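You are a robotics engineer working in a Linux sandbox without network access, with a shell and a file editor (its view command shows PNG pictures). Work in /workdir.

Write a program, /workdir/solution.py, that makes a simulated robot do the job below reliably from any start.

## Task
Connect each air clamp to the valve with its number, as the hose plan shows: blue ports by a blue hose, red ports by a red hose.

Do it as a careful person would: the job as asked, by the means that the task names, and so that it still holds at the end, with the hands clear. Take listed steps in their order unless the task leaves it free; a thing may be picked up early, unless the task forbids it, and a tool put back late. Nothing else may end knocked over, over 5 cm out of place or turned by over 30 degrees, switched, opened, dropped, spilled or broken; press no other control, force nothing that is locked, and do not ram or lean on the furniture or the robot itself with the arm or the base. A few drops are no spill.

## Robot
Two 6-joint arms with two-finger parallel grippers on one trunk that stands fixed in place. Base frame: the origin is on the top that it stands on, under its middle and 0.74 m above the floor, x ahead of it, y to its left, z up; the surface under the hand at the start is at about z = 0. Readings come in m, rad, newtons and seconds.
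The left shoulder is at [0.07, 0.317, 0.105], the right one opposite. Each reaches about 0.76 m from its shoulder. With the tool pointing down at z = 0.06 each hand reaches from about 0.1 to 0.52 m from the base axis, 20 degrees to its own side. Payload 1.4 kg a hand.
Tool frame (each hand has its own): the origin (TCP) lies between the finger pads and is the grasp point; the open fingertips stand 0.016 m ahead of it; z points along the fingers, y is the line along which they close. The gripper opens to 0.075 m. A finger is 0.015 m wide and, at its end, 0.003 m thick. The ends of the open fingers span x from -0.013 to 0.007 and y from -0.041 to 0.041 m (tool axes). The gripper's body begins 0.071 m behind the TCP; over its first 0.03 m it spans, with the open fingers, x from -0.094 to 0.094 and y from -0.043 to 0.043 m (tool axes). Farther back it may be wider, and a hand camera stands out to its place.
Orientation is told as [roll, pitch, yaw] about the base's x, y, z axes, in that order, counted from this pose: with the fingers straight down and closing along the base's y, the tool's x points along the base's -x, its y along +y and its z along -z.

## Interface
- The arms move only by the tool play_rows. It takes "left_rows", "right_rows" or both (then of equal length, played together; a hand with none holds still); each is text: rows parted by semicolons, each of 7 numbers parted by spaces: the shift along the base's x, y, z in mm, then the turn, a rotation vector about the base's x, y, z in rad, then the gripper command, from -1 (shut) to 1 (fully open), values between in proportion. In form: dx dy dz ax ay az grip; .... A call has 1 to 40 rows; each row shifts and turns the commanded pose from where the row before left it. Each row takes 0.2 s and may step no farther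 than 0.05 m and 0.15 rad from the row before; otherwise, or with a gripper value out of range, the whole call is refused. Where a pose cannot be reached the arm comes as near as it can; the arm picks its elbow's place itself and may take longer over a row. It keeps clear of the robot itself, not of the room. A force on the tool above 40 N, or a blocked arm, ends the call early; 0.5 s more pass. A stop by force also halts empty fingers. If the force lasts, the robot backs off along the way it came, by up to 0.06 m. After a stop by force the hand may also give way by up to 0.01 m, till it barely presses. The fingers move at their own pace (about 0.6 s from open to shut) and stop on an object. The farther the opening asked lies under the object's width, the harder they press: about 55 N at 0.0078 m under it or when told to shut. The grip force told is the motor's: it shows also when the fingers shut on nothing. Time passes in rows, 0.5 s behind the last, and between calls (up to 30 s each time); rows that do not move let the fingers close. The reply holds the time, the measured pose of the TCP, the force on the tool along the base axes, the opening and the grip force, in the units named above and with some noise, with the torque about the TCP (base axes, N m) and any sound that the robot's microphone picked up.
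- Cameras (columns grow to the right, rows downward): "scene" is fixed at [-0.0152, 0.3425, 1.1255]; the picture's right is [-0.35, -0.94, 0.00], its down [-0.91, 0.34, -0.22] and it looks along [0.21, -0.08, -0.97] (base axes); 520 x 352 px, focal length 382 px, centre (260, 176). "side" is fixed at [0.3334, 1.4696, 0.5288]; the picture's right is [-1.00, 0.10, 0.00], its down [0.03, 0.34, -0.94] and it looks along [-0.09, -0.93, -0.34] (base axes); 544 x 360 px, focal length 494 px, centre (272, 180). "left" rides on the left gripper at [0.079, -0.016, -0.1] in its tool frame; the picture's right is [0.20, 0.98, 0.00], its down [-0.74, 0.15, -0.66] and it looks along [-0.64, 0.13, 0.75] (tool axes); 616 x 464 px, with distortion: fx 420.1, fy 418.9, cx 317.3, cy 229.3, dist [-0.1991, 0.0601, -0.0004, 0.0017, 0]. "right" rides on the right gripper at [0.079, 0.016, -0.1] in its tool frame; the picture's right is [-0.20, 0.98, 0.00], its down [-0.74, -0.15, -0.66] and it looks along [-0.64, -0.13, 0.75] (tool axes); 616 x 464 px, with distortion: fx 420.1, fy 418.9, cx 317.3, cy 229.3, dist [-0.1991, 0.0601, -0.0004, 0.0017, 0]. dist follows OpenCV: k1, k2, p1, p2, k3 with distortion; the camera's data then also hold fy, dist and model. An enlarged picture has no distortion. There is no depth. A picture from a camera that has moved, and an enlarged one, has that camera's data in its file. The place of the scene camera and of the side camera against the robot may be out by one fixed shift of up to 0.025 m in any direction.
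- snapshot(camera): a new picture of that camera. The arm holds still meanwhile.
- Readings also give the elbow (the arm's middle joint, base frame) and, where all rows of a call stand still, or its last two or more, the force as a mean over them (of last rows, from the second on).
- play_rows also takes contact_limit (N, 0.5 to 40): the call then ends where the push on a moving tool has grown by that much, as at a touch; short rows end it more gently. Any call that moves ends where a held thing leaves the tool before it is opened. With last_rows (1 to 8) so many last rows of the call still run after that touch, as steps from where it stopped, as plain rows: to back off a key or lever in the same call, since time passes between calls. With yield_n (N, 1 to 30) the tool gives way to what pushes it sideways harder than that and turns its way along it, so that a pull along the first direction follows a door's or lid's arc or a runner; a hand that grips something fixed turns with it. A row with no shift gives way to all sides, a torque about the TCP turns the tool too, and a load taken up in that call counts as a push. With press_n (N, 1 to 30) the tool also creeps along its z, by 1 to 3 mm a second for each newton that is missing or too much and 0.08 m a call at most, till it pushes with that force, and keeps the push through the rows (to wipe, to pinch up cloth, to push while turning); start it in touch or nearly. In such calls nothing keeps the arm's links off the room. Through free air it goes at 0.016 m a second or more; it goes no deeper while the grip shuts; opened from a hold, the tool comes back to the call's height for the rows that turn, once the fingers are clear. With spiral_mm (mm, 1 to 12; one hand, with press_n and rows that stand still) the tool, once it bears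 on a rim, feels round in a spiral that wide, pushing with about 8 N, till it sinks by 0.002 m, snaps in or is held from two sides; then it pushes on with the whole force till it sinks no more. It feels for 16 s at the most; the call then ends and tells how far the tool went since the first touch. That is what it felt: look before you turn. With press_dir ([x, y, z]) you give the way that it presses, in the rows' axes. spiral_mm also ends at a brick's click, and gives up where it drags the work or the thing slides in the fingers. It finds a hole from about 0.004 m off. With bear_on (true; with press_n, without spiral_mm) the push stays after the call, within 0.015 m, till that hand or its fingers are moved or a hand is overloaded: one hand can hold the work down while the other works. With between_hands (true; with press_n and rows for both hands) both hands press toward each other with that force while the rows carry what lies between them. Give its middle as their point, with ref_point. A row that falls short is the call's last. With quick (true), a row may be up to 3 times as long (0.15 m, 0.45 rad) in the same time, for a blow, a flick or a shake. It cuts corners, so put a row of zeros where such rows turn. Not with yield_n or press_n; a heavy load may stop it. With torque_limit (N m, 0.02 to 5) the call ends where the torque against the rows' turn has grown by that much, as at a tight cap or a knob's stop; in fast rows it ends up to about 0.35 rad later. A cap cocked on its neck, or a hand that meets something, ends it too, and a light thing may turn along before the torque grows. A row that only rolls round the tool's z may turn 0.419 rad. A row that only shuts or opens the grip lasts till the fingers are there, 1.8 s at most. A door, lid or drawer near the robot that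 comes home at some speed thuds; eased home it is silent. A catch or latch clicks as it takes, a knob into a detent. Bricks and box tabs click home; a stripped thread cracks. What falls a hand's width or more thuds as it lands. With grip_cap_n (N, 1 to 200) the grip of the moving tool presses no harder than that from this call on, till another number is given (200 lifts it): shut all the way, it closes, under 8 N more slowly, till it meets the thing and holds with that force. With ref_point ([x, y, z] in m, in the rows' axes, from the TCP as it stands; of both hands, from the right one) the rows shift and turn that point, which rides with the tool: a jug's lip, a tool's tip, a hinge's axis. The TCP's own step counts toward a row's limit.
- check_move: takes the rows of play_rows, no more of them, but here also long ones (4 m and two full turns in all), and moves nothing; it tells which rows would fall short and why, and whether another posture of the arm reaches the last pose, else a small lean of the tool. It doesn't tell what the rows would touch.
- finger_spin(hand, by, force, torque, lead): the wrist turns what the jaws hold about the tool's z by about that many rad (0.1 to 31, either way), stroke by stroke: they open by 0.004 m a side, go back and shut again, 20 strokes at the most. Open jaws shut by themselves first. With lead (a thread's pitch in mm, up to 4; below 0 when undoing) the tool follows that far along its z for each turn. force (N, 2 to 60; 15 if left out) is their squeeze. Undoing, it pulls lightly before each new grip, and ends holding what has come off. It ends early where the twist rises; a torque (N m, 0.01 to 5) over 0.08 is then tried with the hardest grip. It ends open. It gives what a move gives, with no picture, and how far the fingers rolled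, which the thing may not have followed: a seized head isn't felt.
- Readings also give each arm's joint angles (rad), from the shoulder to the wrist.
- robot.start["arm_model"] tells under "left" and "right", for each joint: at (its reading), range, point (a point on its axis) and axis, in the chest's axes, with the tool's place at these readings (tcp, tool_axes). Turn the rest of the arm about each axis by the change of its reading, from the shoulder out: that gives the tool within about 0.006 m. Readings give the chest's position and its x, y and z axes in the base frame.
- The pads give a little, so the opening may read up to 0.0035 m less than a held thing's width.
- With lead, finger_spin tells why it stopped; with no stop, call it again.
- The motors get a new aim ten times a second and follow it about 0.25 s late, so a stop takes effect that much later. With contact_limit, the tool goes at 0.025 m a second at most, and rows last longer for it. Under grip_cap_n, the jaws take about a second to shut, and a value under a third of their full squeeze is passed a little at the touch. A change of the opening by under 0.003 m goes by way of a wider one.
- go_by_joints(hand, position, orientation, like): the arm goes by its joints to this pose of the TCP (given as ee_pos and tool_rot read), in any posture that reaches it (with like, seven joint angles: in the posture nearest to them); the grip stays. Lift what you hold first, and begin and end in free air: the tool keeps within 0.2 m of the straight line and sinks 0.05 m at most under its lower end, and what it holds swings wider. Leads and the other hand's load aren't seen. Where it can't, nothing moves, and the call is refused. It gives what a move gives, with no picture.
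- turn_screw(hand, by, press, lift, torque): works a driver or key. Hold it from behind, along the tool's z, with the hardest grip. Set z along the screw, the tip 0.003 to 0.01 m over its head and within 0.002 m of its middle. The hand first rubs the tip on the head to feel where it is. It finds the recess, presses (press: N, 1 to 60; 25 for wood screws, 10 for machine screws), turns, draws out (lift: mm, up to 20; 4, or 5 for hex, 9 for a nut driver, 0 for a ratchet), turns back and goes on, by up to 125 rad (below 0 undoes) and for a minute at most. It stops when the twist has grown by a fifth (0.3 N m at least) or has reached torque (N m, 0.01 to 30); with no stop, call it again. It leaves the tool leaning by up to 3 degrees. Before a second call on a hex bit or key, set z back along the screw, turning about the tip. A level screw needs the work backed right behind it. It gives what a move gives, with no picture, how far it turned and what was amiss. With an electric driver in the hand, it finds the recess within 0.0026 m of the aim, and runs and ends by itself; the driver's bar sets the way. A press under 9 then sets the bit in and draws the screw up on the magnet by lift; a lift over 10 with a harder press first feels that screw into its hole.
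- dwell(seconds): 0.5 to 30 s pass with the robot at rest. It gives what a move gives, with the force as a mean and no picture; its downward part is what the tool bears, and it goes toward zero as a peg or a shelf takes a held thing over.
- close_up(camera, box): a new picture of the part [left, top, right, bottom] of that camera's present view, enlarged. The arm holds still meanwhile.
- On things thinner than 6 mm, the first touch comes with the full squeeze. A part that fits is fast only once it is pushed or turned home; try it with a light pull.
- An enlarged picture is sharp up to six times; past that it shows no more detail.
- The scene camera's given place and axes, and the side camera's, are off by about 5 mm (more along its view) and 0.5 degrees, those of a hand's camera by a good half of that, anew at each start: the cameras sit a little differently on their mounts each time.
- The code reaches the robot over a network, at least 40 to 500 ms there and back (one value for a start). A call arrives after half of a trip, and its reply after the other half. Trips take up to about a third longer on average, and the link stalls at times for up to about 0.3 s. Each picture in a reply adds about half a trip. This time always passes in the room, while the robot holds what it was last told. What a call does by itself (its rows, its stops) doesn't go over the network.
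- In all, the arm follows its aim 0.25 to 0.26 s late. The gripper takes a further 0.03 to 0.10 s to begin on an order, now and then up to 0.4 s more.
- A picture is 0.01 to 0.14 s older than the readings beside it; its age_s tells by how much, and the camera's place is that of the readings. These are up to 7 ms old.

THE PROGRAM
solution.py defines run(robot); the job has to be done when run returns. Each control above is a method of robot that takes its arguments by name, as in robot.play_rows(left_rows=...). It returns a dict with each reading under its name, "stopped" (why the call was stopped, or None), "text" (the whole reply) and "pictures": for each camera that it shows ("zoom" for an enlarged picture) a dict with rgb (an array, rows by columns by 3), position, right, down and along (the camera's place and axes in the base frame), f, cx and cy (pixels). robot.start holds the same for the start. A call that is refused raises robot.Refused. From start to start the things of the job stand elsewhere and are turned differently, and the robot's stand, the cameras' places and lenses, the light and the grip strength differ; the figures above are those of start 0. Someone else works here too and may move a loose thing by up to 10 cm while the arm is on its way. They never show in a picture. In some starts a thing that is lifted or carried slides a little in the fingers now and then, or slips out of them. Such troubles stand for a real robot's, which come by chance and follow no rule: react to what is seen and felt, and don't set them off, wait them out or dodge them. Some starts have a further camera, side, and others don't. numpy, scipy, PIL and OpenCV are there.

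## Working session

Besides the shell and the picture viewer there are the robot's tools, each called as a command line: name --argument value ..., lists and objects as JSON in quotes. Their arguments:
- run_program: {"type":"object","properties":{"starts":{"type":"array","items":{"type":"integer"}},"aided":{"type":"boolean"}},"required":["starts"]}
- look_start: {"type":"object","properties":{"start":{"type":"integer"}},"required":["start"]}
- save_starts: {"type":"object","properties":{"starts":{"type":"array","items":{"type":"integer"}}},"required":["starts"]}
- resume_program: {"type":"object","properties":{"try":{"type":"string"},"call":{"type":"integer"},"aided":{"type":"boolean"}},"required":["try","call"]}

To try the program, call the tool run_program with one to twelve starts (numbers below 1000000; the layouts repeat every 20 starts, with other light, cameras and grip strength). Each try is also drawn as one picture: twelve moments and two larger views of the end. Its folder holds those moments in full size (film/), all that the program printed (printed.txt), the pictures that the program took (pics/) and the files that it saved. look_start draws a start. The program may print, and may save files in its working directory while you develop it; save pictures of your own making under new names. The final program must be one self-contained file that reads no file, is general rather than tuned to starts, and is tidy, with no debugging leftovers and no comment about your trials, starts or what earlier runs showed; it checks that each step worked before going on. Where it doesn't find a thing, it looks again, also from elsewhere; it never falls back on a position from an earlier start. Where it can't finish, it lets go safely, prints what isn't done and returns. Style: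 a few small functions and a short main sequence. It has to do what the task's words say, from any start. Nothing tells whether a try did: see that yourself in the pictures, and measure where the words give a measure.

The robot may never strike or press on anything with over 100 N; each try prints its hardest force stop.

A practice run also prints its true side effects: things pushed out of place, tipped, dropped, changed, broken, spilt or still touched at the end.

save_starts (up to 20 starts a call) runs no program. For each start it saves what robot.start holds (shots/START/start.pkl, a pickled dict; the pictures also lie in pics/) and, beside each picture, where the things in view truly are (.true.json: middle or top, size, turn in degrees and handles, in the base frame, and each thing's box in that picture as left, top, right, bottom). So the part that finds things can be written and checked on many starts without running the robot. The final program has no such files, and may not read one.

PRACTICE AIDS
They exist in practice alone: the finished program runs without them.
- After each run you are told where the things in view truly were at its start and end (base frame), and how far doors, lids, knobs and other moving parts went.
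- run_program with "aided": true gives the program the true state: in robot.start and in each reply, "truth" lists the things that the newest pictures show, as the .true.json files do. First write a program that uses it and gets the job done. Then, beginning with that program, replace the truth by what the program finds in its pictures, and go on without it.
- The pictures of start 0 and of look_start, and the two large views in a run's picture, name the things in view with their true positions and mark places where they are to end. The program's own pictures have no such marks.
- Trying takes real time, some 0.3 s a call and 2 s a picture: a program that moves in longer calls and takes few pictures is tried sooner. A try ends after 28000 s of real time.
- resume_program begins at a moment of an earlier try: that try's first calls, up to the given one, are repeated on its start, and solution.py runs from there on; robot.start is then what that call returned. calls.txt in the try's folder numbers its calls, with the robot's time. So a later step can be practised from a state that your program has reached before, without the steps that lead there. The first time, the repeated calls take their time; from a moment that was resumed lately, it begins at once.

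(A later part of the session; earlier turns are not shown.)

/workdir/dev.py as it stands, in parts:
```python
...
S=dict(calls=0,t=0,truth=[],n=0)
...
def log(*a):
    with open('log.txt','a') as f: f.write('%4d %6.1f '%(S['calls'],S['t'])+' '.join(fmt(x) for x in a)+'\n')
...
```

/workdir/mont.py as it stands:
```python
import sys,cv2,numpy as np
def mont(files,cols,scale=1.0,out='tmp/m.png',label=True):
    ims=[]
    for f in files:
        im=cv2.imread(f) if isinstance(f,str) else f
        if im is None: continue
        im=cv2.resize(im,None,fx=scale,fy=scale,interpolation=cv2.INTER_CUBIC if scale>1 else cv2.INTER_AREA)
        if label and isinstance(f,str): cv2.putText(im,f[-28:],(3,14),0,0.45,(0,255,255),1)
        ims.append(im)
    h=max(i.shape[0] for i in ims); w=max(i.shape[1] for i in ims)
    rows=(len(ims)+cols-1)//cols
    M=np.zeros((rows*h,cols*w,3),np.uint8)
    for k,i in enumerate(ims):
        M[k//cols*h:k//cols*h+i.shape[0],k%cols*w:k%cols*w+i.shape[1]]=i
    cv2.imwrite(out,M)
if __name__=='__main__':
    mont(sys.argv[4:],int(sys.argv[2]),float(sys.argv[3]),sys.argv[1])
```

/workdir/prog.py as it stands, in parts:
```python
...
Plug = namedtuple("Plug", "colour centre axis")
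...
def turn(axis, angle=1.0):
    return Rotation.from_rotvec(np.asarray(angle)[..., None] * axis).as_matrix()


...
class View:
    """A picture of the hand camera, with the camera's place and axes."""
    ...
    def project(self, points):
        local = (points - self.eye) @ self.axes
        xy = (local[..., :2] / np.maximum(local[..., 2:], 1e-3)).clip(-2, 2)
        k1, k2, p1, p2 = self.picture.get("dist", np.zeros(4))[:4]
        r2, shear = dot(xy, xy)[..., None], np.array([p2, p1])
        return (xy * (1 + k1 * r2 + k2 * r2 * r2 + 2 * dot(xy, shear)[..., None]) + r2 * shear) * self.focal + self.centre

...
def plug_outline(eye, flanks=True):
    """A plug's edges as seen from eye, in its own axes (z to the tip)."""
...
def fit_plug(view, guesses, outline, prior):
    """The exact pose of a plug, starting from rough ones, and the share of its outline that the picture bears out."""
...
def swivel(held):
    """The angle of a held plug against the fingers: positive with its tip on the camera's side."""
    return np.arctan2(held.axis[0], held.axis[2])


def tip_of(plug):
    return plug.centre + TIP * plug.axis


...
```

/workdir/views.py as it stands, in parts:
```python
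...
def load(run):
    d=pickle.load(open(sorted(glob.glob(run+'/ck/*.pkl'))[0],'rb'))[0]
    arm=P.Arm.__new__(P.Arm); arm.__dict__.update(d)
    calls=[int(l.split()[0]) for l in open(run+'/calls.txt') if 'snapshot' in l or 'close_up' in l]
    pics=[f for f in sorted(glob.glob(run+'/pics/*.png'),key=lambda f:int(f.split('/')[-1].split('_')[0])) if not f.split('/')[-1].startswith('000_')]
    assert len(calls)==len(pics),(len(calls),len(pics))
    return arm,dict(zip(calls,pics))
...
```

```bash
cd /workdir && ls runs/037_start105/dbg | tail -42 | tr '\n' ' '; python3 mont.py tmp/m.png 3 0.9 runs/037_start105/dbg/0130_fit.jpg runs/037_start105/dbg/0140_fit.jpg runs/037_start105/dbg/0146_fit.jpg runs/037_start105/dbg/0146_ring.jpg runs/037_start105/dbg/0159_fit.jpg runs/037_start105/dbg/0221_fit.jpg; grep -A14 '^ 146 .*ring' runs/037_start105/log.txt | cut -c1-200; grep -A14 '^ 112 .*ring\|^ 10[6-9] .*ring\|^ 110 .*ring' runs/037_start109/log.txt | cut -c1-200 | head -5
```

```text
0159_held.pkl 0159_ring.jpg 0168_fit.jpg 0168_held.pkl 0171_fit.jpg 0171_held.pkl 0171_ring.jpg 0178_fit.jpg 0178_held.pkl 0183_fit.jpg 0183_held.pkl 0183_ring.jpg 0193_fit.jpg 0193_held.pkl 0197_fit.jpg 0197_held.pkl 0197_ring.jpg 0205_fit.jpg 0205_held.pkl 0208_fit.jpg 0208_held.pkl 0208_ring.jpg 0218_fit.jpg 0218_held.pkl 0221_fit.jpg 0221_held.pkl 0221_ring.jpg 0228_fit.jpg 0228_held.pkl 0232_fit.jpg 0232_held.pkl 0232_ring.jpg 0242_fit.jpg 0242_held.pkl 0243_sideW.jpg 0244_sceneW.jpg 0250_top.jpg 0251_sideW.jpg 0252_sceneW.jpg 0253_top.jpg 0254_sideW.jpg 0255_sceneW.jpg  146  200.9 ring ('valve', 4, 'blue') h135 b-55 [ 1.53 -1.93  0.7 ] 0.87
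 147  202.4    . 1 p [108.  -95.5  90.7] h135 b-55 F [-1.2, 0.7, 1.0] M [-0.02, 0.01, -0.01] w12.1 g58   
 148  203.1    . 1 p [108.8 -94.9  89.2] h136 b-55 F [-0.3, 0.8, 0.1] M [0.07, 0.02, 0.01] w12.1 g58   
 149  203.9    . 1 p [110.2 -96.8  90.7] h135 b-55 F [-3.3, 1.2, 0.5] M [0.01, 0.0, -0.02] w12.1 g58   
 150  204.7    . 1 p [109.4 -96.1  89.6] h135 b-55 F [0.8, -0.1, 0.5] M [0.03, 0.04, 0.0] w12.1 g57   
 150  204.7 before [-0.91 -0.07  5.2 ] tilt 10 soft 15
 151  205.8    . 3 p [109.4 -95.7  84.1] h135 b-55 F [0.6, -0.3, 0.4] M [-0.04, 0.05, 0.06] w12.1 g58   
 151  205.8 near [-0.63  0.19 -0.32]
 152  208.0    . 8 p [108.2 -96.1  81.9] h135 b-55 F [-0.7, 0.8, 4.5] M [0.0, 0.0, 0.01] w12.1 g58   
 152  208.0 caught [-0.09 -0.93 -2.54]
 153  209.6    . 4 p [107.3 -96.2  80. ] h135 b-55 F [-2.9, 2.3, 14.3] M [0.1, 0.08, 0.0] w12.1 g58   
 154  209.6 press 9 [ 0.52 -1.69 -4.45] [-211.3 -173.9    2.8] tilt 90
 154  209.6 MISSED
 155  211.1    . 4 p [ 87.  -87.6  82.9] h136 b-48 F [-0.4, -0.1, -1.8] M [-0.02, -0.05, -0.03] w12.1 g58   
 156  211.1 held [ 3.2 -1.1 12.2] phi 62 was 65 support 0.56 TRUE [0.148, 0.076, 0.007] yaw 20.0 tilt 90 | true-mine [-300.7  -82.1  -63.3] mine 54/14
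 110  171.4 ring ('valve', 4, 'red') h135 b-55 [ 3.07  1.16 -1.09] 0.89
 111  173.2    . 2 p [142.8 -93.   85.1] h135 b-55 F [-0.7, -0.1, 0.2] M [-0.01, 0.04, 0.02] w14.0 g56   
 112  174.1    . 1 p [142.9 -90.8  83.5] h135 b-55 F [0.3, 0.9, 0.6] M [0.03, 0.0, 0.01] w14.0 g56   
 112  174.1 before [-0.13  0.7   5.75] tilt 7 soft 15
 113  175.4    . 3 p [143.3 -92.   77.2] h135 b-56 F [-2.0, 0.2, 0.6] M [-0.06, -0.01, 0.0] w14.0 g56   
```

View /workdir/tmp/m.png

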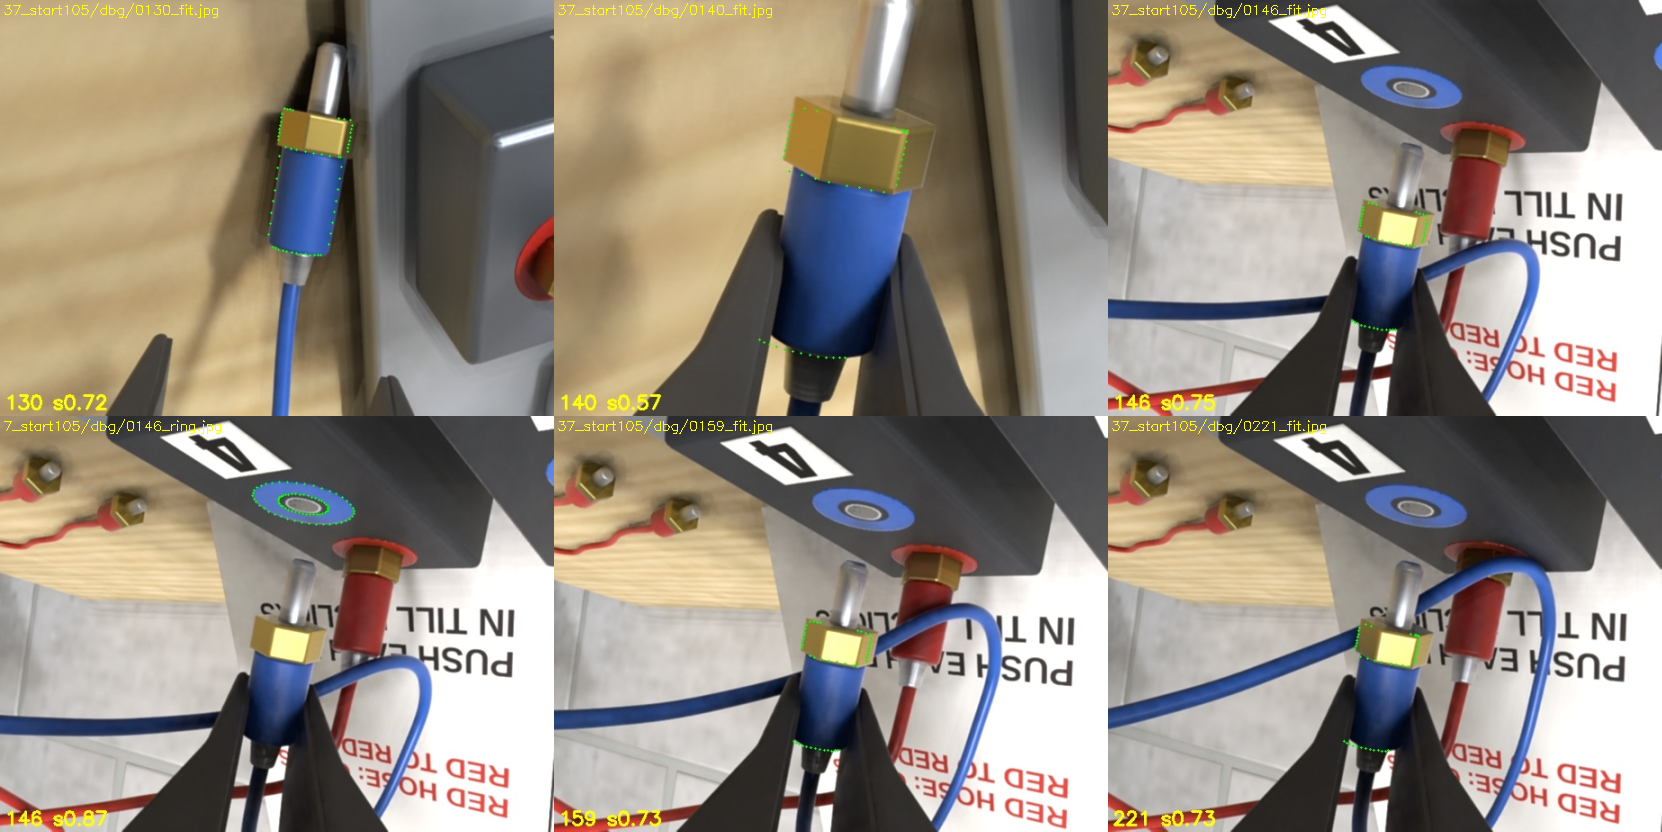

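```bash
cd /workdir && cat > t23.py <<'EOF'
import sys,glob,pickle,numpy as np,cv2
import prog as P, dev
from mont import mont
dev.S['offline']=True
ims=[]
for f in sys.argv[1:]:
    pic,eye,axes,held,truth,err,pose=pickle.load(open(f,'rb'))
    v=P.View(pic,eye,axes); across=np.cross(P.Y,held.axis); out=[]
    im=np.clip(v.rgb*1.2,0,255).astype(np.uint8).copy()
    for sy,col in ((0.02,(0,255,0)),(0.08,(255,0,255))):
        g=[P.Plug(held.colour,held.centre,P.turn(P.Y,c*P.DEG)@held.axis) for c in (0,-20,20)]
        s,sup=P.fit_plug(v,g,P.held_outline,lambda c,a: np.c_[(c-held.centre*[1,0,1])/[0.005,0.001,0.005],(c-held.centre)@across/0.0005,a[:,1]/sy])
        for z in (-0.018,-0.01,0.02,0.025,0.03):
            p=v.project(s.centre+z*s.axis); cv2.circle(im,tuple(int(x) for x in p.round()),2,col,-1)
        out.append('%.2f cy%.1f ay%.1f phi%.0f'%(sup,s.centre[1]*1000,np.degrees(s.axis[1]),np.degrees(P.swivel(s))))
    print(f,out)
    c=v.project(s.centre+0.008*s.axis).astype(int); h=int(v.focal[0]/np.linalg.norm(s.centre-eye)*0.035)
    im=cv2.getRectSubPix(im,(2*h,2*h),(float(c[0]),float(c[1]))); ims.append(cv2.resize(im,(450,450),interpolation=cv2.INTER_CUBIC)[:,:,::-1])
mont(ims,4)
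EOF
python3 t23.py runs/037_start105/dbg/0{140,146,159,221,109,110}_held.pkl runs/037_start109/dbg/0110_held.pkl runs/037_start109/dbg/01[5-9]*_held.pkl 2>&1 | head -30; sed -n '/^ 153 /,/^ 160 /p' runs/037_start105/log.txt | cut -c1-220; sed -n 153,157p runs/037_start105/calls.txt | cut -c1-400
```

```text
runs/037_start105/dbg/0140_held.pkl ['0.57 cy-1.2 ay1.3 phi65', '0.57 cy-1.4 ay1.7 phi67']
runs/037_start105/dbg/0146_held.pkl ['0.75 cy0.1 ay0.1 phi66', '0.74 cy0.1 ay0.3 phi66']
runs/037_start105/dbg/0159_held.pkl ['0.73 cy-0.1 ay0.7 phi66', '0.74 cy-1.2 ay1.5 phi62']
runs/037_start105/dbg/0221_held.pkl ['0.73 cy-1.0 ay1.1 phi64', '0.73 cy-1.1 ay1.4 phi64']
Traceback (most recent call last):
  File "/workdir/t23.py", line 7, in <module>
    pic,eye,axes,held,truth,err,pose=pickle.load(open(f,'rb'))
                                                 ~~~~^^^^^^^^
FileNotFoundError: [Errno 2] No such file or directory: 'runs/037_start105/dbg/0109_held.pkl'
 153  209.6    . 4 p [107.3 -96.2  80. ] h135 b-55 F [-2.9, 2.3, 14.3] M [0.1, 0.08, 0.0] w12.1 g58   
 154  209.6 press 9 [ 0.52 -1.69 -4.45] [-211.3 -173.9    2.8] tilt 90
 154  209.6 MISSED
 155  211.1    . 4 p [ 87.  -87.6  82.9] h136 b-48 F [-0.4, -0.1, -1.8] M [-0.02, -0.05, -0.03] w12.1 g58   
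 156  211.1 held [ 3.2 -1.1 12.2] phi 62 was 65 support 0.56 TRUE [0.148, 0.076, 0.007] yaw 20.0 tilt 90 | true-mine [-300.7  -82.1  -63.3] mine 54/14
 157  213.0    . 3 p [106.7 -91.3  96.7] h136 b-54 F [-0.3, -0.3, -0.2] M [0.03, 0.02, -0.01] w12.1 g58   
 158  213.8    . 1 p [109.1 -93.1  97. ] h135 b-55 F [-0.1, 0.3, -0.2] M [0.03, 0.05, 0.0] w12.1 g58   
 159  213.8 held [ 3.7 -0.1 12.3] phi 66 was 65 support 0.73 TRUE [0.148, 0.076, 0.007] yaw 20.0 tilt 90 | true-mine [-324.9  -77.   -77.7] mine 43/11
 159  213.8 ring ('valve', 4, 'blue') h135 b-55 [ 2.21 -0.11  0.4 ] 0.84
 160  215.2    . 1 p [111.7 -95.   91.6] h135 b-55 F [-0.1, 0.1, 0.5] M [-0.04, 0.03, 0.02] w12.1 g58   
153 209.6 s play_rows
154 209.7 s snapshot
155 211.1 s play_rows
156 211.3 s close_up
157 213.0 s play_rows
```

```bash
cd /workdir && grep '^15[2-8]' runs/037_start105/moves.txt | python3 -c "
import sys,numpy as np,pickle,glob
import prog as P, views
np.set_printoptions(precision=3,suppress=True,linewidth=200)
arm,pics=views.load('runs/037_start105')
print(arm.chain.range.T)
for l in sys.stdin:
    v=np.array(l.split(),float); print(v[:3])
    for k,n in ((3,'from'),(15,'to'),(21,'got')):
        q=v[k:k+6]; p,R=arm.pose(q); print('  ',n,q,p*1000,np.degrees(np.arcsin(R[2,0])))
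"; python3 t23.py runs/037_start105/dbg/0{140,146,159,221}_held.pkl runs/037_start109/dbg/0110_held.pkl runs/037_start109/dbg/01[5-9]*_held.pkl 2>&1 | head -30
```

```text
[[-2.583 -1.536  0.035 -1.536  0.035 -2.059]
 [ 3.019  2.059  3.054  1.536  3.107  2.059]]
[152.   0.   1.]
   from [ 0.198  0.111  2.133  0.041  1.095 -0.377] [108.685 -95.171  82.428] -55.0011349254405
   to [ 0.199  0.123  2.137  0.111  1.111 -0.376] [ 95.805 -90.065  65.651] -50.503861956332635
   got [ 0.201  0.113  2.129  0.048  1.097 -0.376] [108.223 -96.102  81.889] -54.72709496316292
[153.   0.   1.]
   from [ 0.199  0.123  2.137  0.111  1.111 -0.376] [ 95.805 -90.065  65.651] -50.503861956332635
   to [ 0.2    0.13   2.155  0.142  1.124 -0.375] [ 85.053 -86.46   52.33 ] -47.49879542934469
   got [ 0.202  0.113  2.14   0.036  1.095 -0.378] [107.254 -96.207  79.977] -54.84105213229118
[155.   0.   0.]
   from [ 0.202  0.113  2.14   0.036  1.095 -0.378] [107.254 -96.207  79.977] -54.84105213229118
   to [ 0.202  0.07   2.059  0.159  1.096 -0.378] [107.286 -96.169 109.977] -54.84174050402554
   got [ 0.199  0.085  2.082  0.247  1.113 -0.384] [ 87.008 -87.621  82.901] -48.39295762183504
[157.   0.   0.]
   from [ 0.199  0.085  2.082  0.247  1.113 -0.384] [ 87.008 -87.621  82.901] -48.39295762183504
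   to [ 0.193  0.089  2.093  0.105  1.09  -0.38 ] [109.055 -93.445  97.22 ] -55.00128018688412
   got [ 0.196  0.083  2.091  0.128  1.111 -0.377] [106.711 -91.329  96.745] -53.93142073763512
[158.   0.   0.]
   from [ 0.196  0.083  2.091  0.128  1.111 -0.377] [106.711 -91.329  96.745] -53.93142073763512
   to [ 0.193  0.089  2.093  0.105  1.09  -0.38 ] [109.055 -93.445  97.22 ] -55.00128018688412
   got [ 0.191  0.091  2.092  0.107  1.088 -0.377] [109.11  -93.122  97.051] -54.94970836279923
runs/037_start105/dbg/0140_held.pkl ['0.57 cy-1.2 ay1.3 phi65', '0.57 cy-1.4 ay1.7 phi67']
runs/037_start105/dbg/0146_held.pkl ['0.75 cy0.1 ay0.1 phi66', '0.74 cy0.1 ay0.3 phi66']
runs/037_start105/dbg/0159_held.pkl ['0.73 cy-0.1 ay0.7 phi66', '0.74 cy-1.2 ay1.5 phi62']
runs/037_start105/dbg/0221_held.pkl ['0.73 cy-1.0 ay1.1 phi64', '0.73 cy-1.1 ay1.4 phi64']
runs/037_start109/dbg/0110_held.pkl ['0.76 cy0.4 ay0.8 phi62', '0.78 cy0.3 ay1.0 phi62']
runs/037_start109/dbg/0159_held.pkl ['0.50 cy0.3 ay-1.6 phi105', '0.51 cy0.8 ay-3.8 phi105']
runs/037_start109/dbg/0169_held.pkl ['0.49 cy0.6 ay-2.1 phi111', '0.53 cy0.6 ay-2.2 phi111']
runs/037_start109/dbg/0179_held.pkl ['0.24 cy1.1 ay1.1 phi76', '0.30 cy1.1 ay1.9 phi79']
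runs/037_start109/dbg/0189_held.pkl ['0.27 cy1.2 ay-1.0 phi92', '0.27 cy1.7 ay-3.5 phi94']
```

View /workdir/tmp/m.png

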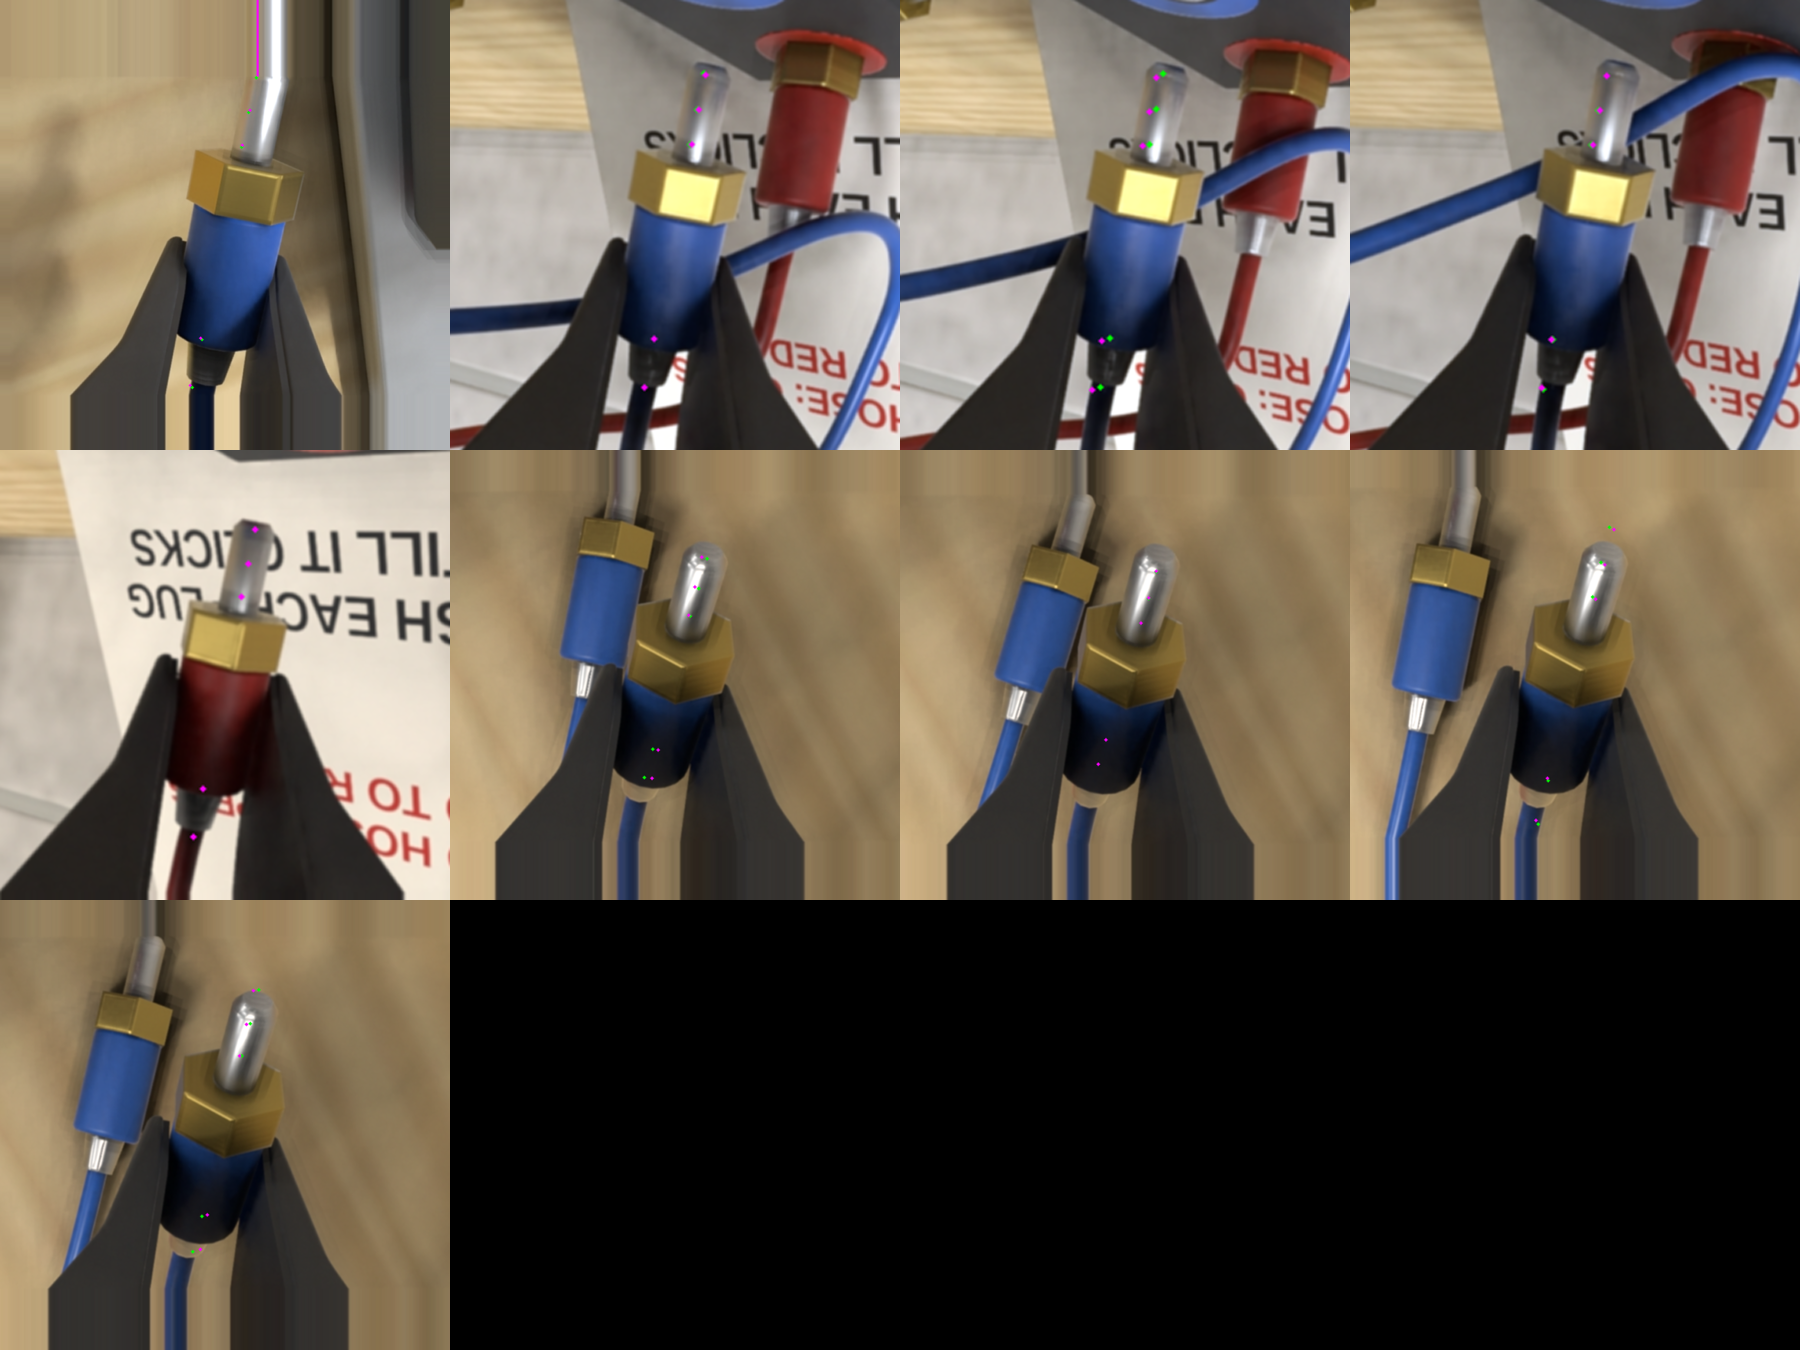

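```bash
cd /workdir && cat > t24.py <<'EOF'
import sys,glob,pickle,numpy as np,cv2,re
import prog as P, dev
from multiprocessing import Pool
dev.S['offline']=True
def out1(eye,axes=None):
    return P.plug_outline(eye,flanks=False)
def out2(eye):
    return P.plug_outline(eye,flanks=np.array([SIDE>0,SIDE<0])[:,None,None])
def out3(eye):
    return P.plug_outline(eye,flanks=True)
def do(f):
    global SIDE
    pic,eye,axes,held,truth,err,pose=pickle.load(open(f,'rb'))
    v=P.View(pic,eye,axes); across=np.cross(P.Y,held.axis); out=[]
    for o,SIDE in ((out1,0),(out2,1),(out2,-1),(out3,0)):
        g=[P.Plug(held.colour,held.centre*[1,0,1],P.turn(P.Y,c*P.DEG)@held.axis) for c in (0,)]
        s,sup=P.fit_plug(v,g,o,lambda c,a: np.c_[(c-held.centre*[1,0,1])/[0.005,0.001,0.005],(c-held.centre)@across/0.0005,a[:,1]/0.02])
        out.append((sup,s.centre[1]*1000,P.tip_of(s)[1]*1000))
    return out
if __name__=='__main__':
  with Pool(2) as pool:
    for run in sorted(glob.glob('runs/034*'))[:10]+['runs/037_start105']:
        calls=[l.split()[0] for l in open(run+'/log.txt') if len(l.split())>2 and l.split()[2]=='ring']
        fs=[run+'/dbg/%04d_held.pkl'%int(c) for c in calls][:14]
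        R=np.array(pool.map(do,fs))
        print(run,len(fs),' | '.join('s%.2f cy %.1f±%.2f tip %.1f±%.2f'%(R[:,k,0].mean(),R[:,k,1].mean(),R[:,k,1].std(),R[:,k,2].mean(),R[:,k,2].std()) for k in range(4)))
EOF
time python3 t24.py
```

```text
runs/034_start100 14 s0.88 cy 0.3±0.21 tip 0.1±0.65 | s0.80 cy 0.3±0.21 tip 0.1±0.68 | s0.83 cy 0.5±0.26 tip 0.1±0.65 | s0.76 cy 0.5±0.25 tip 0.0±0.66
runs/034_start101 4 s0.85 cy 0.6±0.22 tip 0.5±0.38 | s0.76 cy 0.5±0.25 tip 0.4±0.28 | s0.81 cy 0.6±0.04 tip 0.5±0.28 | s0.74 cy 0.6±0.08 tip 0.5±0.29
runs/034_start102 5 s0.88 cy 0.3±0.13 tip 0.3±0.14 | s0.78 cy 0.2±0.20 tip 0.3±0.11 | s0.81 cy 0.4±0.13 tip 0.2±0.12 | s0.74 cy 0.3±0.15 tip 0.2±0.14
runs/034_start103 14 s0.85 cy 0.2±0.20 tip 0.1±0.23 | s0.77 cy 0.3±0.19 tip 0.1±0.21 | s0.79 cy 0.4±0.14 tip 0.1±0.29 | s0.72 cy 0.4±0.14 tip 0.1±0.30
runs/034_start104 4 s0.87 cy 0.5±0.10 tip 0.5±0.22 | s0.78 cy 0.5±0.12 tip 0.4±0.20 | s0.84 cy 0.5±0.07 tip 0.4±0.22 | s0.76 cy 0.5±0.07 tip 0.4±0.21
runs/034_start105 7 s0.82 cy -0.0±0.40 tip -0.3±1.45 | s0.76 cy -0.0±0.41 tip -0.3±1.42 | s0.77 cy 0.0±0.39 tip -0.4±1.42 | s0.72 cy -0.0±0.38 tip -0.4±1.40
runs/034_start106 6 s0.83 cy 0.2±0.12 tip -0.0±0.23 | s0.73 cy 0.3±0.17 tip 0.1±0.19 | s0.75 cy 0.5±0.24 tip -0.1±0.47 | s0.68 cy 0.6±0.28 tip -0.1±0.42
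runs/034_start107 14 s0.82 cy 0.5±0.49 tip 0.8±1.01 | s0.75 cy 0.6±0.49 tip 0.8±0.98 | s0.79 cy 0.5±0.34 tip 0.8±1.15 | s0.74 cy 0.5±0.36 tip 0.7±1.16
runs/034_start108 12 s0.87 cy 0.2±0.15 tip -0.3±0.31 | s0.80 cy 0.2±0.14 tip -0.3±0.24 | s0.85 cy 0.1±0.07 tip -0.3±0.32 | s0.78 cy 0.1±0.07 tip -0.3±0.25
runs/034_start109 11 s0.84 cy 0.3±0.09 tip 0.3±0.12 | s0.76 cy 0.4±0.58 tip 0.3±0.40 | s0.78 cy 0.4±0.16 tip 0.2±0.22 | s0.73 cy 0.4±0.23 tip 0.1±0.20
runs/037_start105 11 s0.73 cy -0.1±0.57 tip 0.3±0.60 | s0.64 cy 0.7±0.38 tip 0.7±0.61 | s0.72 cy 0.3±0.22 tip 0.2±0.65 | s0.62 cy 0.9±0.34 tip 0.7±0.56
real	0m41.214s
user	1m12.594s
sys	0m1.933s
```

```bash
cd /workdir && cat > t25.py <<'EOF'
import sys,glob,pickle,numpy as np,cv2
import prog as P, dev
from mont import mont
dev.S['offline']=True
ims=[]
for f in sys.argv[1:]:
    pic,eye,axes,held,truth,err,pose=pickle.load(open(f,'rb'))
    v=P.View(pic,eye,axes); across=np.cross(P.Y,held.axis); out=[]
    for sd in (0.0005,0.004):
        g=[P.Plug(held.colour,held.centre,P.turn(P.Y,c*P.DEG)@held.axis) for c in (0,-20,20)]
        s,sup=P.fit_plug(v,g,P.held_outline,lambda c,a: np.c_[(c-held.centre*[1,0,1])/[0.005,0.001,0.005],(c-held.centre)@across/sd,a[:,1]/0.02])
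        im=dev.S['im']; print(f,sd,'%.2f'%sup,s.centre*1000,'phi %.0f d %.1f'%(np.degrees(P.swivel(s)),1000*(s.centre-P.PAD)@np.cross(s.axis,P.Y)))
        c=v.project(s.centre+0.008*s.axis).astype(int); h=int(v.focal[0]/np.linalg.norm(s.centre-eye)*0.026)
        im=cv2.getRectSubPix(im,(2*h,2*h),(float(c[0]),float(c[1]))); ims.append(cv2.resize(im,(600,600),interpolation=cv2.INTER_CUBIC)[:,:,::-1])
mont(ims,3)
EOF
python3 t25.py runs/037_start105/dbg/0{146,221,140}_held.pkl
```

```text
runs/037_start105/dbg/0146_held.pkl 0.0005 0.75 [ 3.5   0.14 12.69] phi 66 d 1.0
runs/037_start105/dbg/0146_held.pkl 0.004 0.77 [ 3.83 -0.17 12.17] phi 66 d 0.4
runs/037_start105/dbg/0221_held.pkl 0.0005 0.73 [ 2.44 -1.04 13.05] phi 64 d 1.7
runs/037_start105/dbg/0221_held.pkl 0.004 0.74 [ 2.54 -1.07 12.88] phi 63 d 1.4
runs/037_start105/dbg/0140_held.pkl 0.0005 0.57 [ 2.83 -1.17 12.73] phi 65 d 1.2
runs/037_start105/dbg/0140_held.pkl 0.004 0.59 [6.07 0.19 9.5 ] phi 74 d -2.1
```

View /workdir/tmp/m.png

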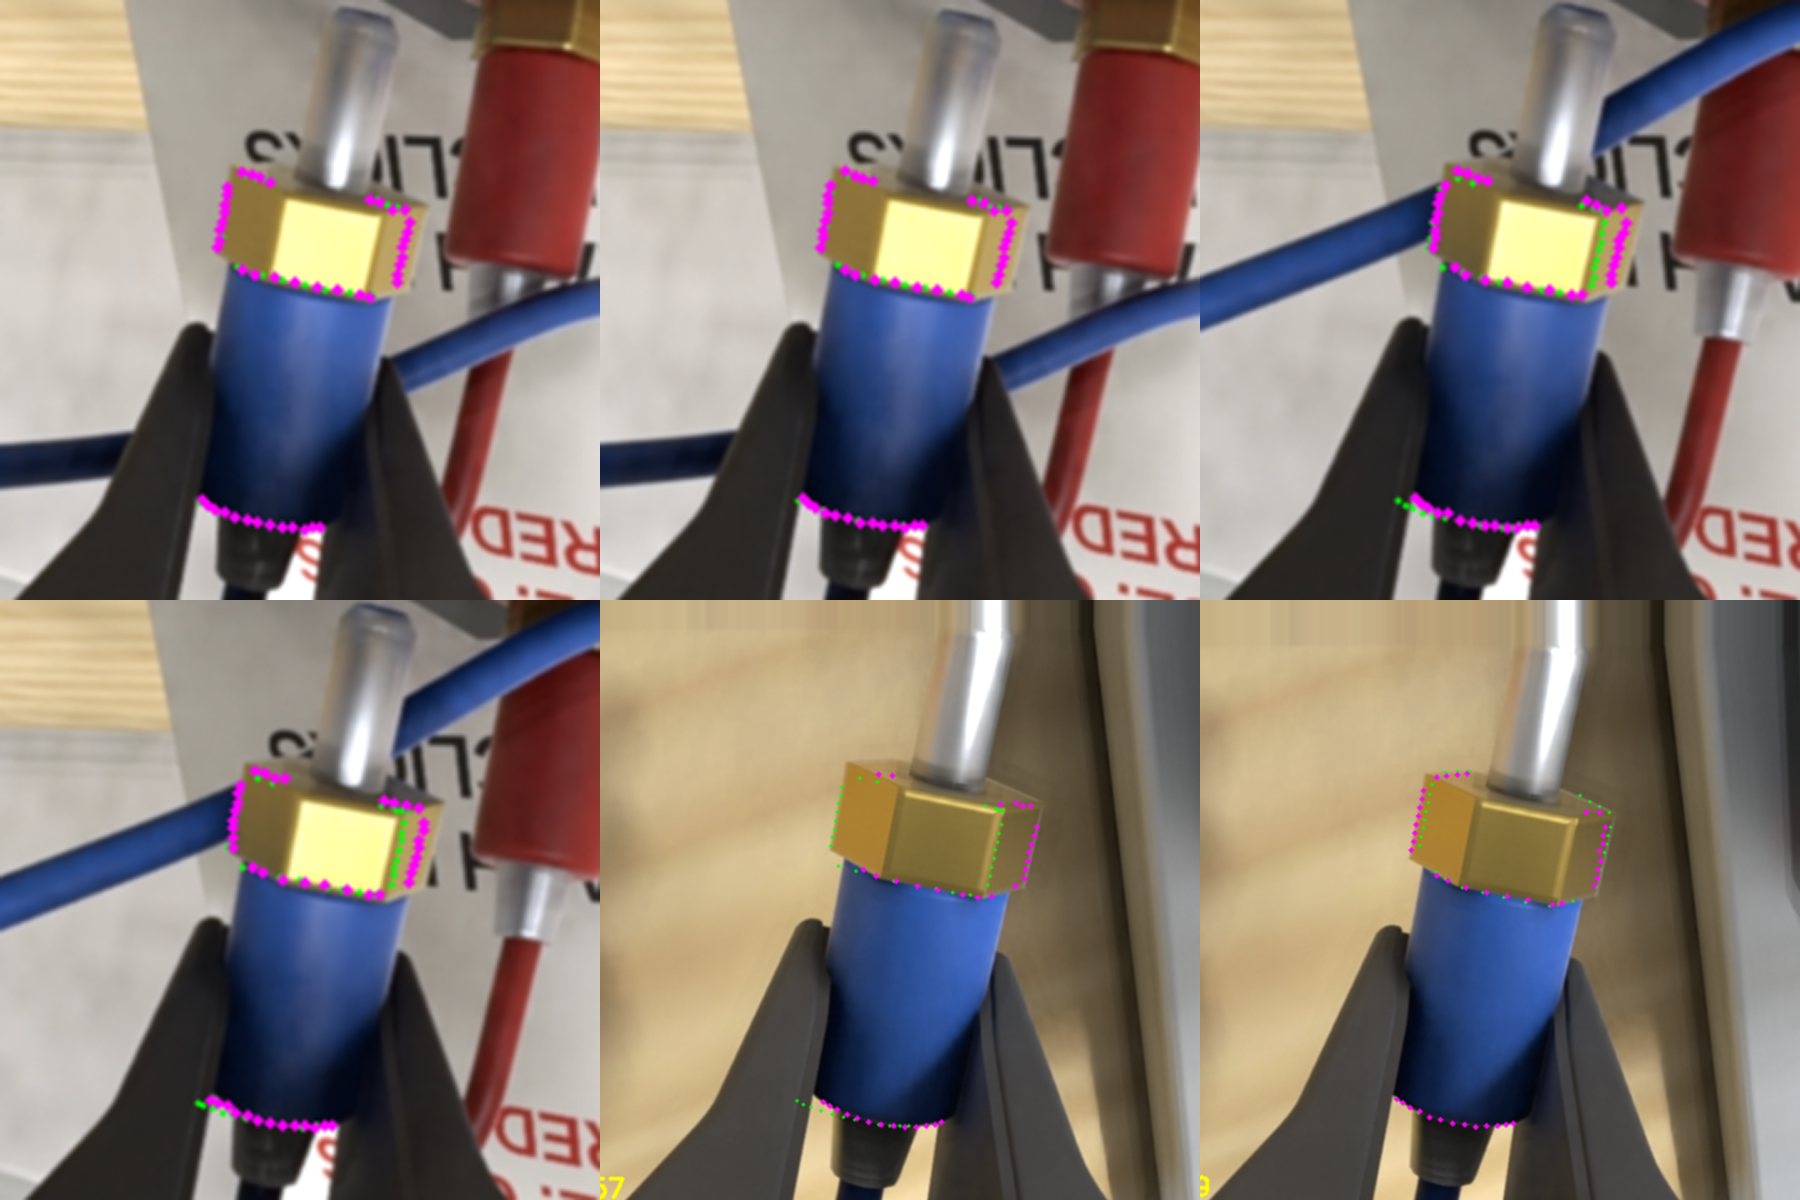

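```bash
cd /workdir && cat > t26.py <<'EOF'
import sys,glob,pickle,numpy as np,cv2,time
import prog as P, dev
from multiprocessing import Pool
dev.S['offline']=True
def desc(s,sup): return 's%.2f φ%.0f a%.1f d%.1f y%.1f'%(sup,np.degrees(P.swivel(s)),1000*(s.centre-P.PAD)@s.axis,1000*(s.centre-P.PAD)@np.cross(s.axis,P.Y),1000*s.centre[1])
def do(f):
    pic,eye,axes,held,truth,err,pose=pickle.load(open(f,'rb'))
    v=P.View(pic,eye,axes); across=np.cross(held.axis,P.Y); out=[]
    g=[P.Plug(held.colour,held.centre,P.turn(P.Y,c*P.DEG)@held.axis) for c in (0,-20,20)]
    s,sup=P.fit_plug(v,g,P.held_outline,lambda c,a: np.c_[(c-held.centre*[1,0,1])/[0.005,0.001,0.005],(c-held.centre)@across/0.0005,a[:,1]/0.02])
    g=[P.Plug(held.colour,s.centre*[1,0,1]+d*across,P.turn(P.Y,c*P.DEG)@s.axis) for c in (0,-15,15) for d in (-0.005,0,0.003)]
    s2,sup2=P.fit_plug(v,g,P.held_outline,lambda c,a: np.c_[(c-held.centre*[1,0,1])/[0.005,0.001,0.005],(c-held.centre)@across/0.003,a[:,1]/0.02])
    return sup2-sup,'%s %s | %s | tip %s'%(f[5:22]+f[-13:-9],desc(s,sup),desc(s2,sup2),np.round((P.tip_of(s2)-P.tip_of(s))*1000,1)),np.linalg.norm(P.tip_of(s2)-P.tip_of(s))
if __name__=='__main__':
  fs=[]
  for run in sorted(glob.glob('runs/037*')):
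        calls=[l.split()[0] for l in open(run+'/log.txt') if len(l.split())>2 and l.split()[2]=='ring']
        fs+=[run+'/dbg/%04d_held.pkl'%int(c) for c in calls]
  fs+=glob.glob('runs/037_start109/dbg/01[5-9]*_held.pkl')+['runs/037_start105/dbg/0140_held.pkl']
  with Pool(2) as pool:
    for r in sorted(pool.map(do,fs)): print(r[1])
EOF
time python3 t26.py
```

```text
037_start109/dbg/0159 s0.50 φ105 a3.1 d1.8 y0.3 | s0.50 φ118 a3.9 d4.9 y-0.3 | tip [-0.2  0.  -4.8]
037_start103/dbg/0129 s0.83 φ67 a3.7 d1.9 y0.8 | s0.83 φ67 a3.7 d2.0 y0.8 | tip [-0.  0.  0.]
037_start110/dbg/0048 s0.88 φ69 a2.4 d3.4 y0.4 | s0.88 φ69 a2.4 d3.3 y0.4 | tip [ 0.   0.1 -0.1]
037_start105/dbg/0221 s0.73 φ64 a3.5 d1.7 y-1.0 | s0.74 φ64 a3.5 d1.5 y-1.1 | tip [ 0.   0.  -0.1]
037_start100/dbg/0138 s0.90 φ59 a3.4 d3.2 y0.2 | s0.91 φ60 a3.4 d3.5 y0.4 | tip [-0.   0.1  0.1]
037_start109/dbg/0110 s0.76 φ62 a-0.7 d0.4 y0.4 | s0.77 φ64 a-0.9 d2.7 y1.3 | tip [-0.6  1.1  1. ]
037_start105/dbg/0171 s0.76 φ66 a4.4 d0.2 y-0.2 | s0.77 φ66 a4.4 d0.0 y-0.2 | tip [ 0.1 -0.  -0.2]
037_start100/dbg/0047 s0.88 φ72 a1.1 d1.9 y0.2 | s0.89 φ71 a0.8 d2.8 y0.3 | tip [-0.9  0.3  1.3]
037_start110/dbg/0088 s0.73 φ73 a2.1 d1.3 y0.5 | s0.74 φ69 a1.1 d3.6 y1.0 | tip [-2.6  0.6  4. ]
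037_start110/dbg/0037 s0.85 φ73 a2.7 d2.5 y0.2 | s0.86 φ73 a2.6 d2.7 y0.2 | tip [-0.1  0.   0.2]
037_start105/dbg/0111 s0.81 φ64 a5.4 d4.4 y1.1 | s0.82 φ63 a5.4 d4.5 y1.1 | tip [-0.1  0.   0.1]
037_start108/dbg/0041 s0.81 φ73 a1.8 d0.5 y0.3 | s0.83 φ73 a1.7 d0.6 y0.3 | tip [-0.1  0.   0.1]
037_start105/dbg/0032 s0.82 φ73 a2.6 d1.5 y0.1 | s0.84 φ72 a2.0 d3.2 y0.3 | tip [-1.4  0.3  2.1]
037_start108/dbg/0165 s0.87 φ71 a2.0 d1.2 y0.3 | s0.88 φ71 a1.9 d1.4 y0.3 | tip [-0.2  0.1  0.3]
037_start105/dbg/0232 s0.74 φ65 a3.6 d2.1 y-0.4 | s0.76 φ64 a3.4 d2.7 y-1.0 | tip [-0.6 -0.3  0.9]
037_start107/dbg/0048 s0.82 φ72 a1.8 d1.0 y0.1 | s0.85 φ71 a1.6 d1.4 y0.1 | tip [-0.3  0.1  0.4]
037_start105/dbg/0159 s0.73 φ66 a4.3 d0.6 y-0.1 | s0.75 φ66 a4.3 d0.7 y-0.1 | tip [-0.1 -0.   0.1]
037_start104/dbg/0081 s0.89 φ60 a3.6 d3.3 y0.2 | s0.91 φ60 a3.6 d3.7 y0.4 | tip [-0.4  0.2  0.5]
037_start111/dbg/0154 s0.91 φ61 a6.5 d3.6 y0.1 | s0.93 φ62 a6.6 d3.5 y0.0 | tip [ 0.4 -0.1 -0.5]
037_start101/dbg/0113 s0.85 φ74 a3.0 d3.4 y0.2 | s0.87 φ74 a3.1 d3.3 y0.2 | tip [ 0.1 -0.  -0.2]
037_start108/dbg/0096 s0.77 φ74 a1.9 d2.2 y0.8 | s0.79 φ73 a1.7 d2.6 y0.8 | tip [-0.4  0.1  0.6]
037_start105/dbg/0140 s0.57 φ65 a3.7 d1.2 y-1.2 | s0.60 φ74 a5.7 d-2.1 y0.2 | tip [ 5.1  1.  -8.1]
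037_start105/dbg/0208 s0.74 φ63 a3.5 d2.0 y-0.7 | s0.77 φ64 a3.5 d2.6 y-0.2 | tip [-0.1  0.   0.2]
037_start109/dbg/0169 s0.49 φ111 a1.8 d4.5 y0.6 | s0.52 φ114 a1.3 d5.3 y0.2 | tip [-0.5  0.6 -0.3]
037_start109/dbg/0044 s0.80 φ72 a0.7 d0.8 y0.6 | s0.83 φ72 a0.7 d1.0 y0.6 | tip [-0.  -0.   0.1]
037_start105/dbg/0146 s0.75 φ66 a4.3 d1.0 y0.1 | s0.78 φ66 a4.3 d0.7 y0.1 | tip [ 0.2 -0.  -0.3]
037_start111/dbg/0027 s0.80 φ74 a2.9 d2.6 y0.0 | s0.83 φ74 a2.7 d3.0 y0.1 | tip [-0.2 -0.   0.3]
037_start102/dbg/0031 s0.71 φ76 a4.0 d2.2 y-0.2 | s0.75 φ73 a3.0 d4.8 y0.4 | tip [-2.2  0.5  3.7]
037_start105/dbg/0067 s0.75 φ73 a3.3 d1.9 y0.1 | s0.79 φ66 a2.0 d6.2 y1.0 | tip [-4.7  0.9  7.4]
037_start101/dbg/0082 s0.85 φ76 a3.5 d2.1 y0.0 | s0.89 φ75 a3.2 d2.9 y0.1 | tip [-0.6  0.1  0.9]
037_start107/dbg/0089 s0.83 φ67 a2.5 d1.8 y0.5 | s0.88 φ63 a2.0 d3.7 y0.5 | tip [-2.2 -0.   3.1]
037_start102/dbg/0043 s0.79 φ70 a3.6 d3.4 y0.3 | s0.84 φ70 a3.5 d4.1 y0.7 | tip [-0.4  0.3  0.8]
037_start104/dbg/0130 s0.82 φ69 a1.5 d2.5 y0.2 | s0.87 φ65 a0.8 d5.0 y0.8 | tip [-3.   0.4  4.4]
037_start105/dbg/0197 s0.68 φ65 a4.0 d1.2 y-0.8 | s0.74 φ63 a3.7 d2.1 y-0.7 | tip [-1.3  0.1  1.8]
037_start102/dbg/0083 s0.78 φ69 a1.2 d2.6 y0.2 | s0.85 φ68 a1.0 d3.2 y0.4 | tip [-0.7  0.   1.1]
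037_start111/dbg/0061 s0.75 φ71 a3.5 d1.9 y0.3 | s0.83 φ66 a2.6 d4.9 y0.7 | tip [-3.4 -0.2  5.2]
037_start105/dbg/0183 s0.68 φ64 a3.9 d0.9 y-1.3 | s0.76 φ65 a3.9 d1.4 y-0.4 | tip [-0.1  0.3  0.3]
037_start110/dbg/0136 s0.79 φ63 a0.1 d2.1 y0.2 | s0.94 φ63 a-0.0 d2.7 y0.3 | tip [-0.3  0.   0.3]
037_start109/dbg/0189 s0.27 φ92 a0.6 d3.8 y1.2 | s0.51 φ116 a1.3 d5.9 y0.5 | tip [ -0.1  -1.  -11. ]
037_start109/dbg/0179 s0.24 φ76 a1.0 d2.9 y1.1 | s0.54 φ108 a3.1 d2.5 y0.4 | tip [  3.  -2. -18.]
real	0m39.429s
user	1m15.611s
sys	0m0.610s
```

```bash
cd /workdir && cat > t27.py <<'EOF'
import sys,glob,pickle,numpy as np,cv2,time
import prog as P, dev
from multiprocessing import Pool
dev.S['offline']=True
RS=(0.0072,0.0075,0.0078,0.0081,0.0084)
def do(f):
    pic,eye,axes,held,truth,err,pose=pickle.load(open(f,'rb'))
    v=P.View(pic,eye,axes); across=np.cross(held.axis,P.Y); out=[]
    for r in RS:
        P.NUT_R=r
        g=[P.Plug(held.colour,held.centre*[1,0,1],P.turn(P.Y,c*P.DEG)@held.axis) for c in (0,)]
        s,sup=P.fit_plug(v,g,P.held_outline,lambda c,a: np.c_[(c-held.centre*[1,0,1])/[0.005,0.001,0.005],(c-held.centre)@across/0.0005,a[:,1]/0.02])
        out.append(sup)
    return out
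if __name__=='__main__':
  with Pool(2) as pool:
    for run in sorted(glob.glob('runs/037*'))+sorted(glob.glob('runs/034*'))[:6]:
        calls=[l.split()[0] for l in open(run+'/log.txt') if len(l.split())>2 and l.split()[2]=='ring']
        fs=[run+'/dbg/%04d_held.pkl'%int(c) for c in calls][:8]
        if fs: 
            R=np.array(pool.map(do,fs)); print(run,len(fs),R.mean(0),R.argmax(1))
EOF
time python3 t27.py; cat runs/037_start105/dbg/0146_held.pkl | python3 -c "
import sys,pickle; d=pickle.load(sys.stdin.buffer); print([ (t['name'],t.get('size')) for t in d[4]][:4]); print({k:v for k,v in d[0].items() if k!='rgb'})"
```

```text
runs/037_start100 2 [0.8  0.89 0.9  0.9  0.88] [2 3]
runs/037_start101 2 [0.82 0.85 0.87 0.85 0.77] [1 2]
runs/037_start102 3 [0.7  0.77 0.78 0.77 0.73] [1 3 2]
runs/037_start103 1 [0.81 0.83 0.94 0.87 0.84] [2]
runs/037_start104 2 [0.81 0.85 0.84 0.83 0.72] [1 1]
runs/037_start105 8 [0.74 0.74 0.72 0.78 0.77] [1 2 3 4 4 3 4 4]
runs/037_start107 2 [0.73 0.83 0.86 0.85 0.77] [2 2]
runs/037_start108 3 [0.75 0.81 0.84 0.81 0.77] [2 2 2]
runs/037_start109 2 [0.71 0.78 0.78 0.78 0.75] [3 1]
runs/037_start110 4 [0.69 0.81 0.84 0.83 0.79] [2 3 2 3]
runs/037_start111 3 [0.8  0.82 0.84 0.81 0.79] [2 2 1]
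runs/034_start100 8 [0.85 0.88 0.88 0.88 0.83] [3 3 1 2 3 3 2 0]
runs/034_start101 4 [0.83 0.85 0.86 0.87 0.81] [2 3 3 1]
runs/034_start102 5 [0.75 0.88 0.89 0.88 0.85] [2 2 2 1 2]
runs/034_start103 8 [0.81 0.85 0.85 0.86 0.82] [3 3 3 3 3 3 3 2]
runs/034_start104 4 [0.82 0.87 0.88 0.87 0.81] [2 1 3 2]
runs/034_start105 7 [0.77 0.82 0.85 0.84 0.77] [2 1 3 3 1 3 3]
[('blue clamp hose', None), ('blue hose plug', [0.015, 0.013, 0.047]), ('blue hose plug', [0.015, 0.013, 0.047]), ('red clamp hose', None)]
{'position': array([0.36, 0.24, 0.09]), 'right': array([ 0.62,  0.77, -0.17]), 'down': array([0.04, 0.19, 0.98]), 'along': array([ 0.79, -0.61,  0.09]), 'f': 647.6, 'cx': 316.3, 'cy': 394.0, 'age_s': 0.122}
real	0m31.293s
user	0m53.222s
sys	0m1.635s
```

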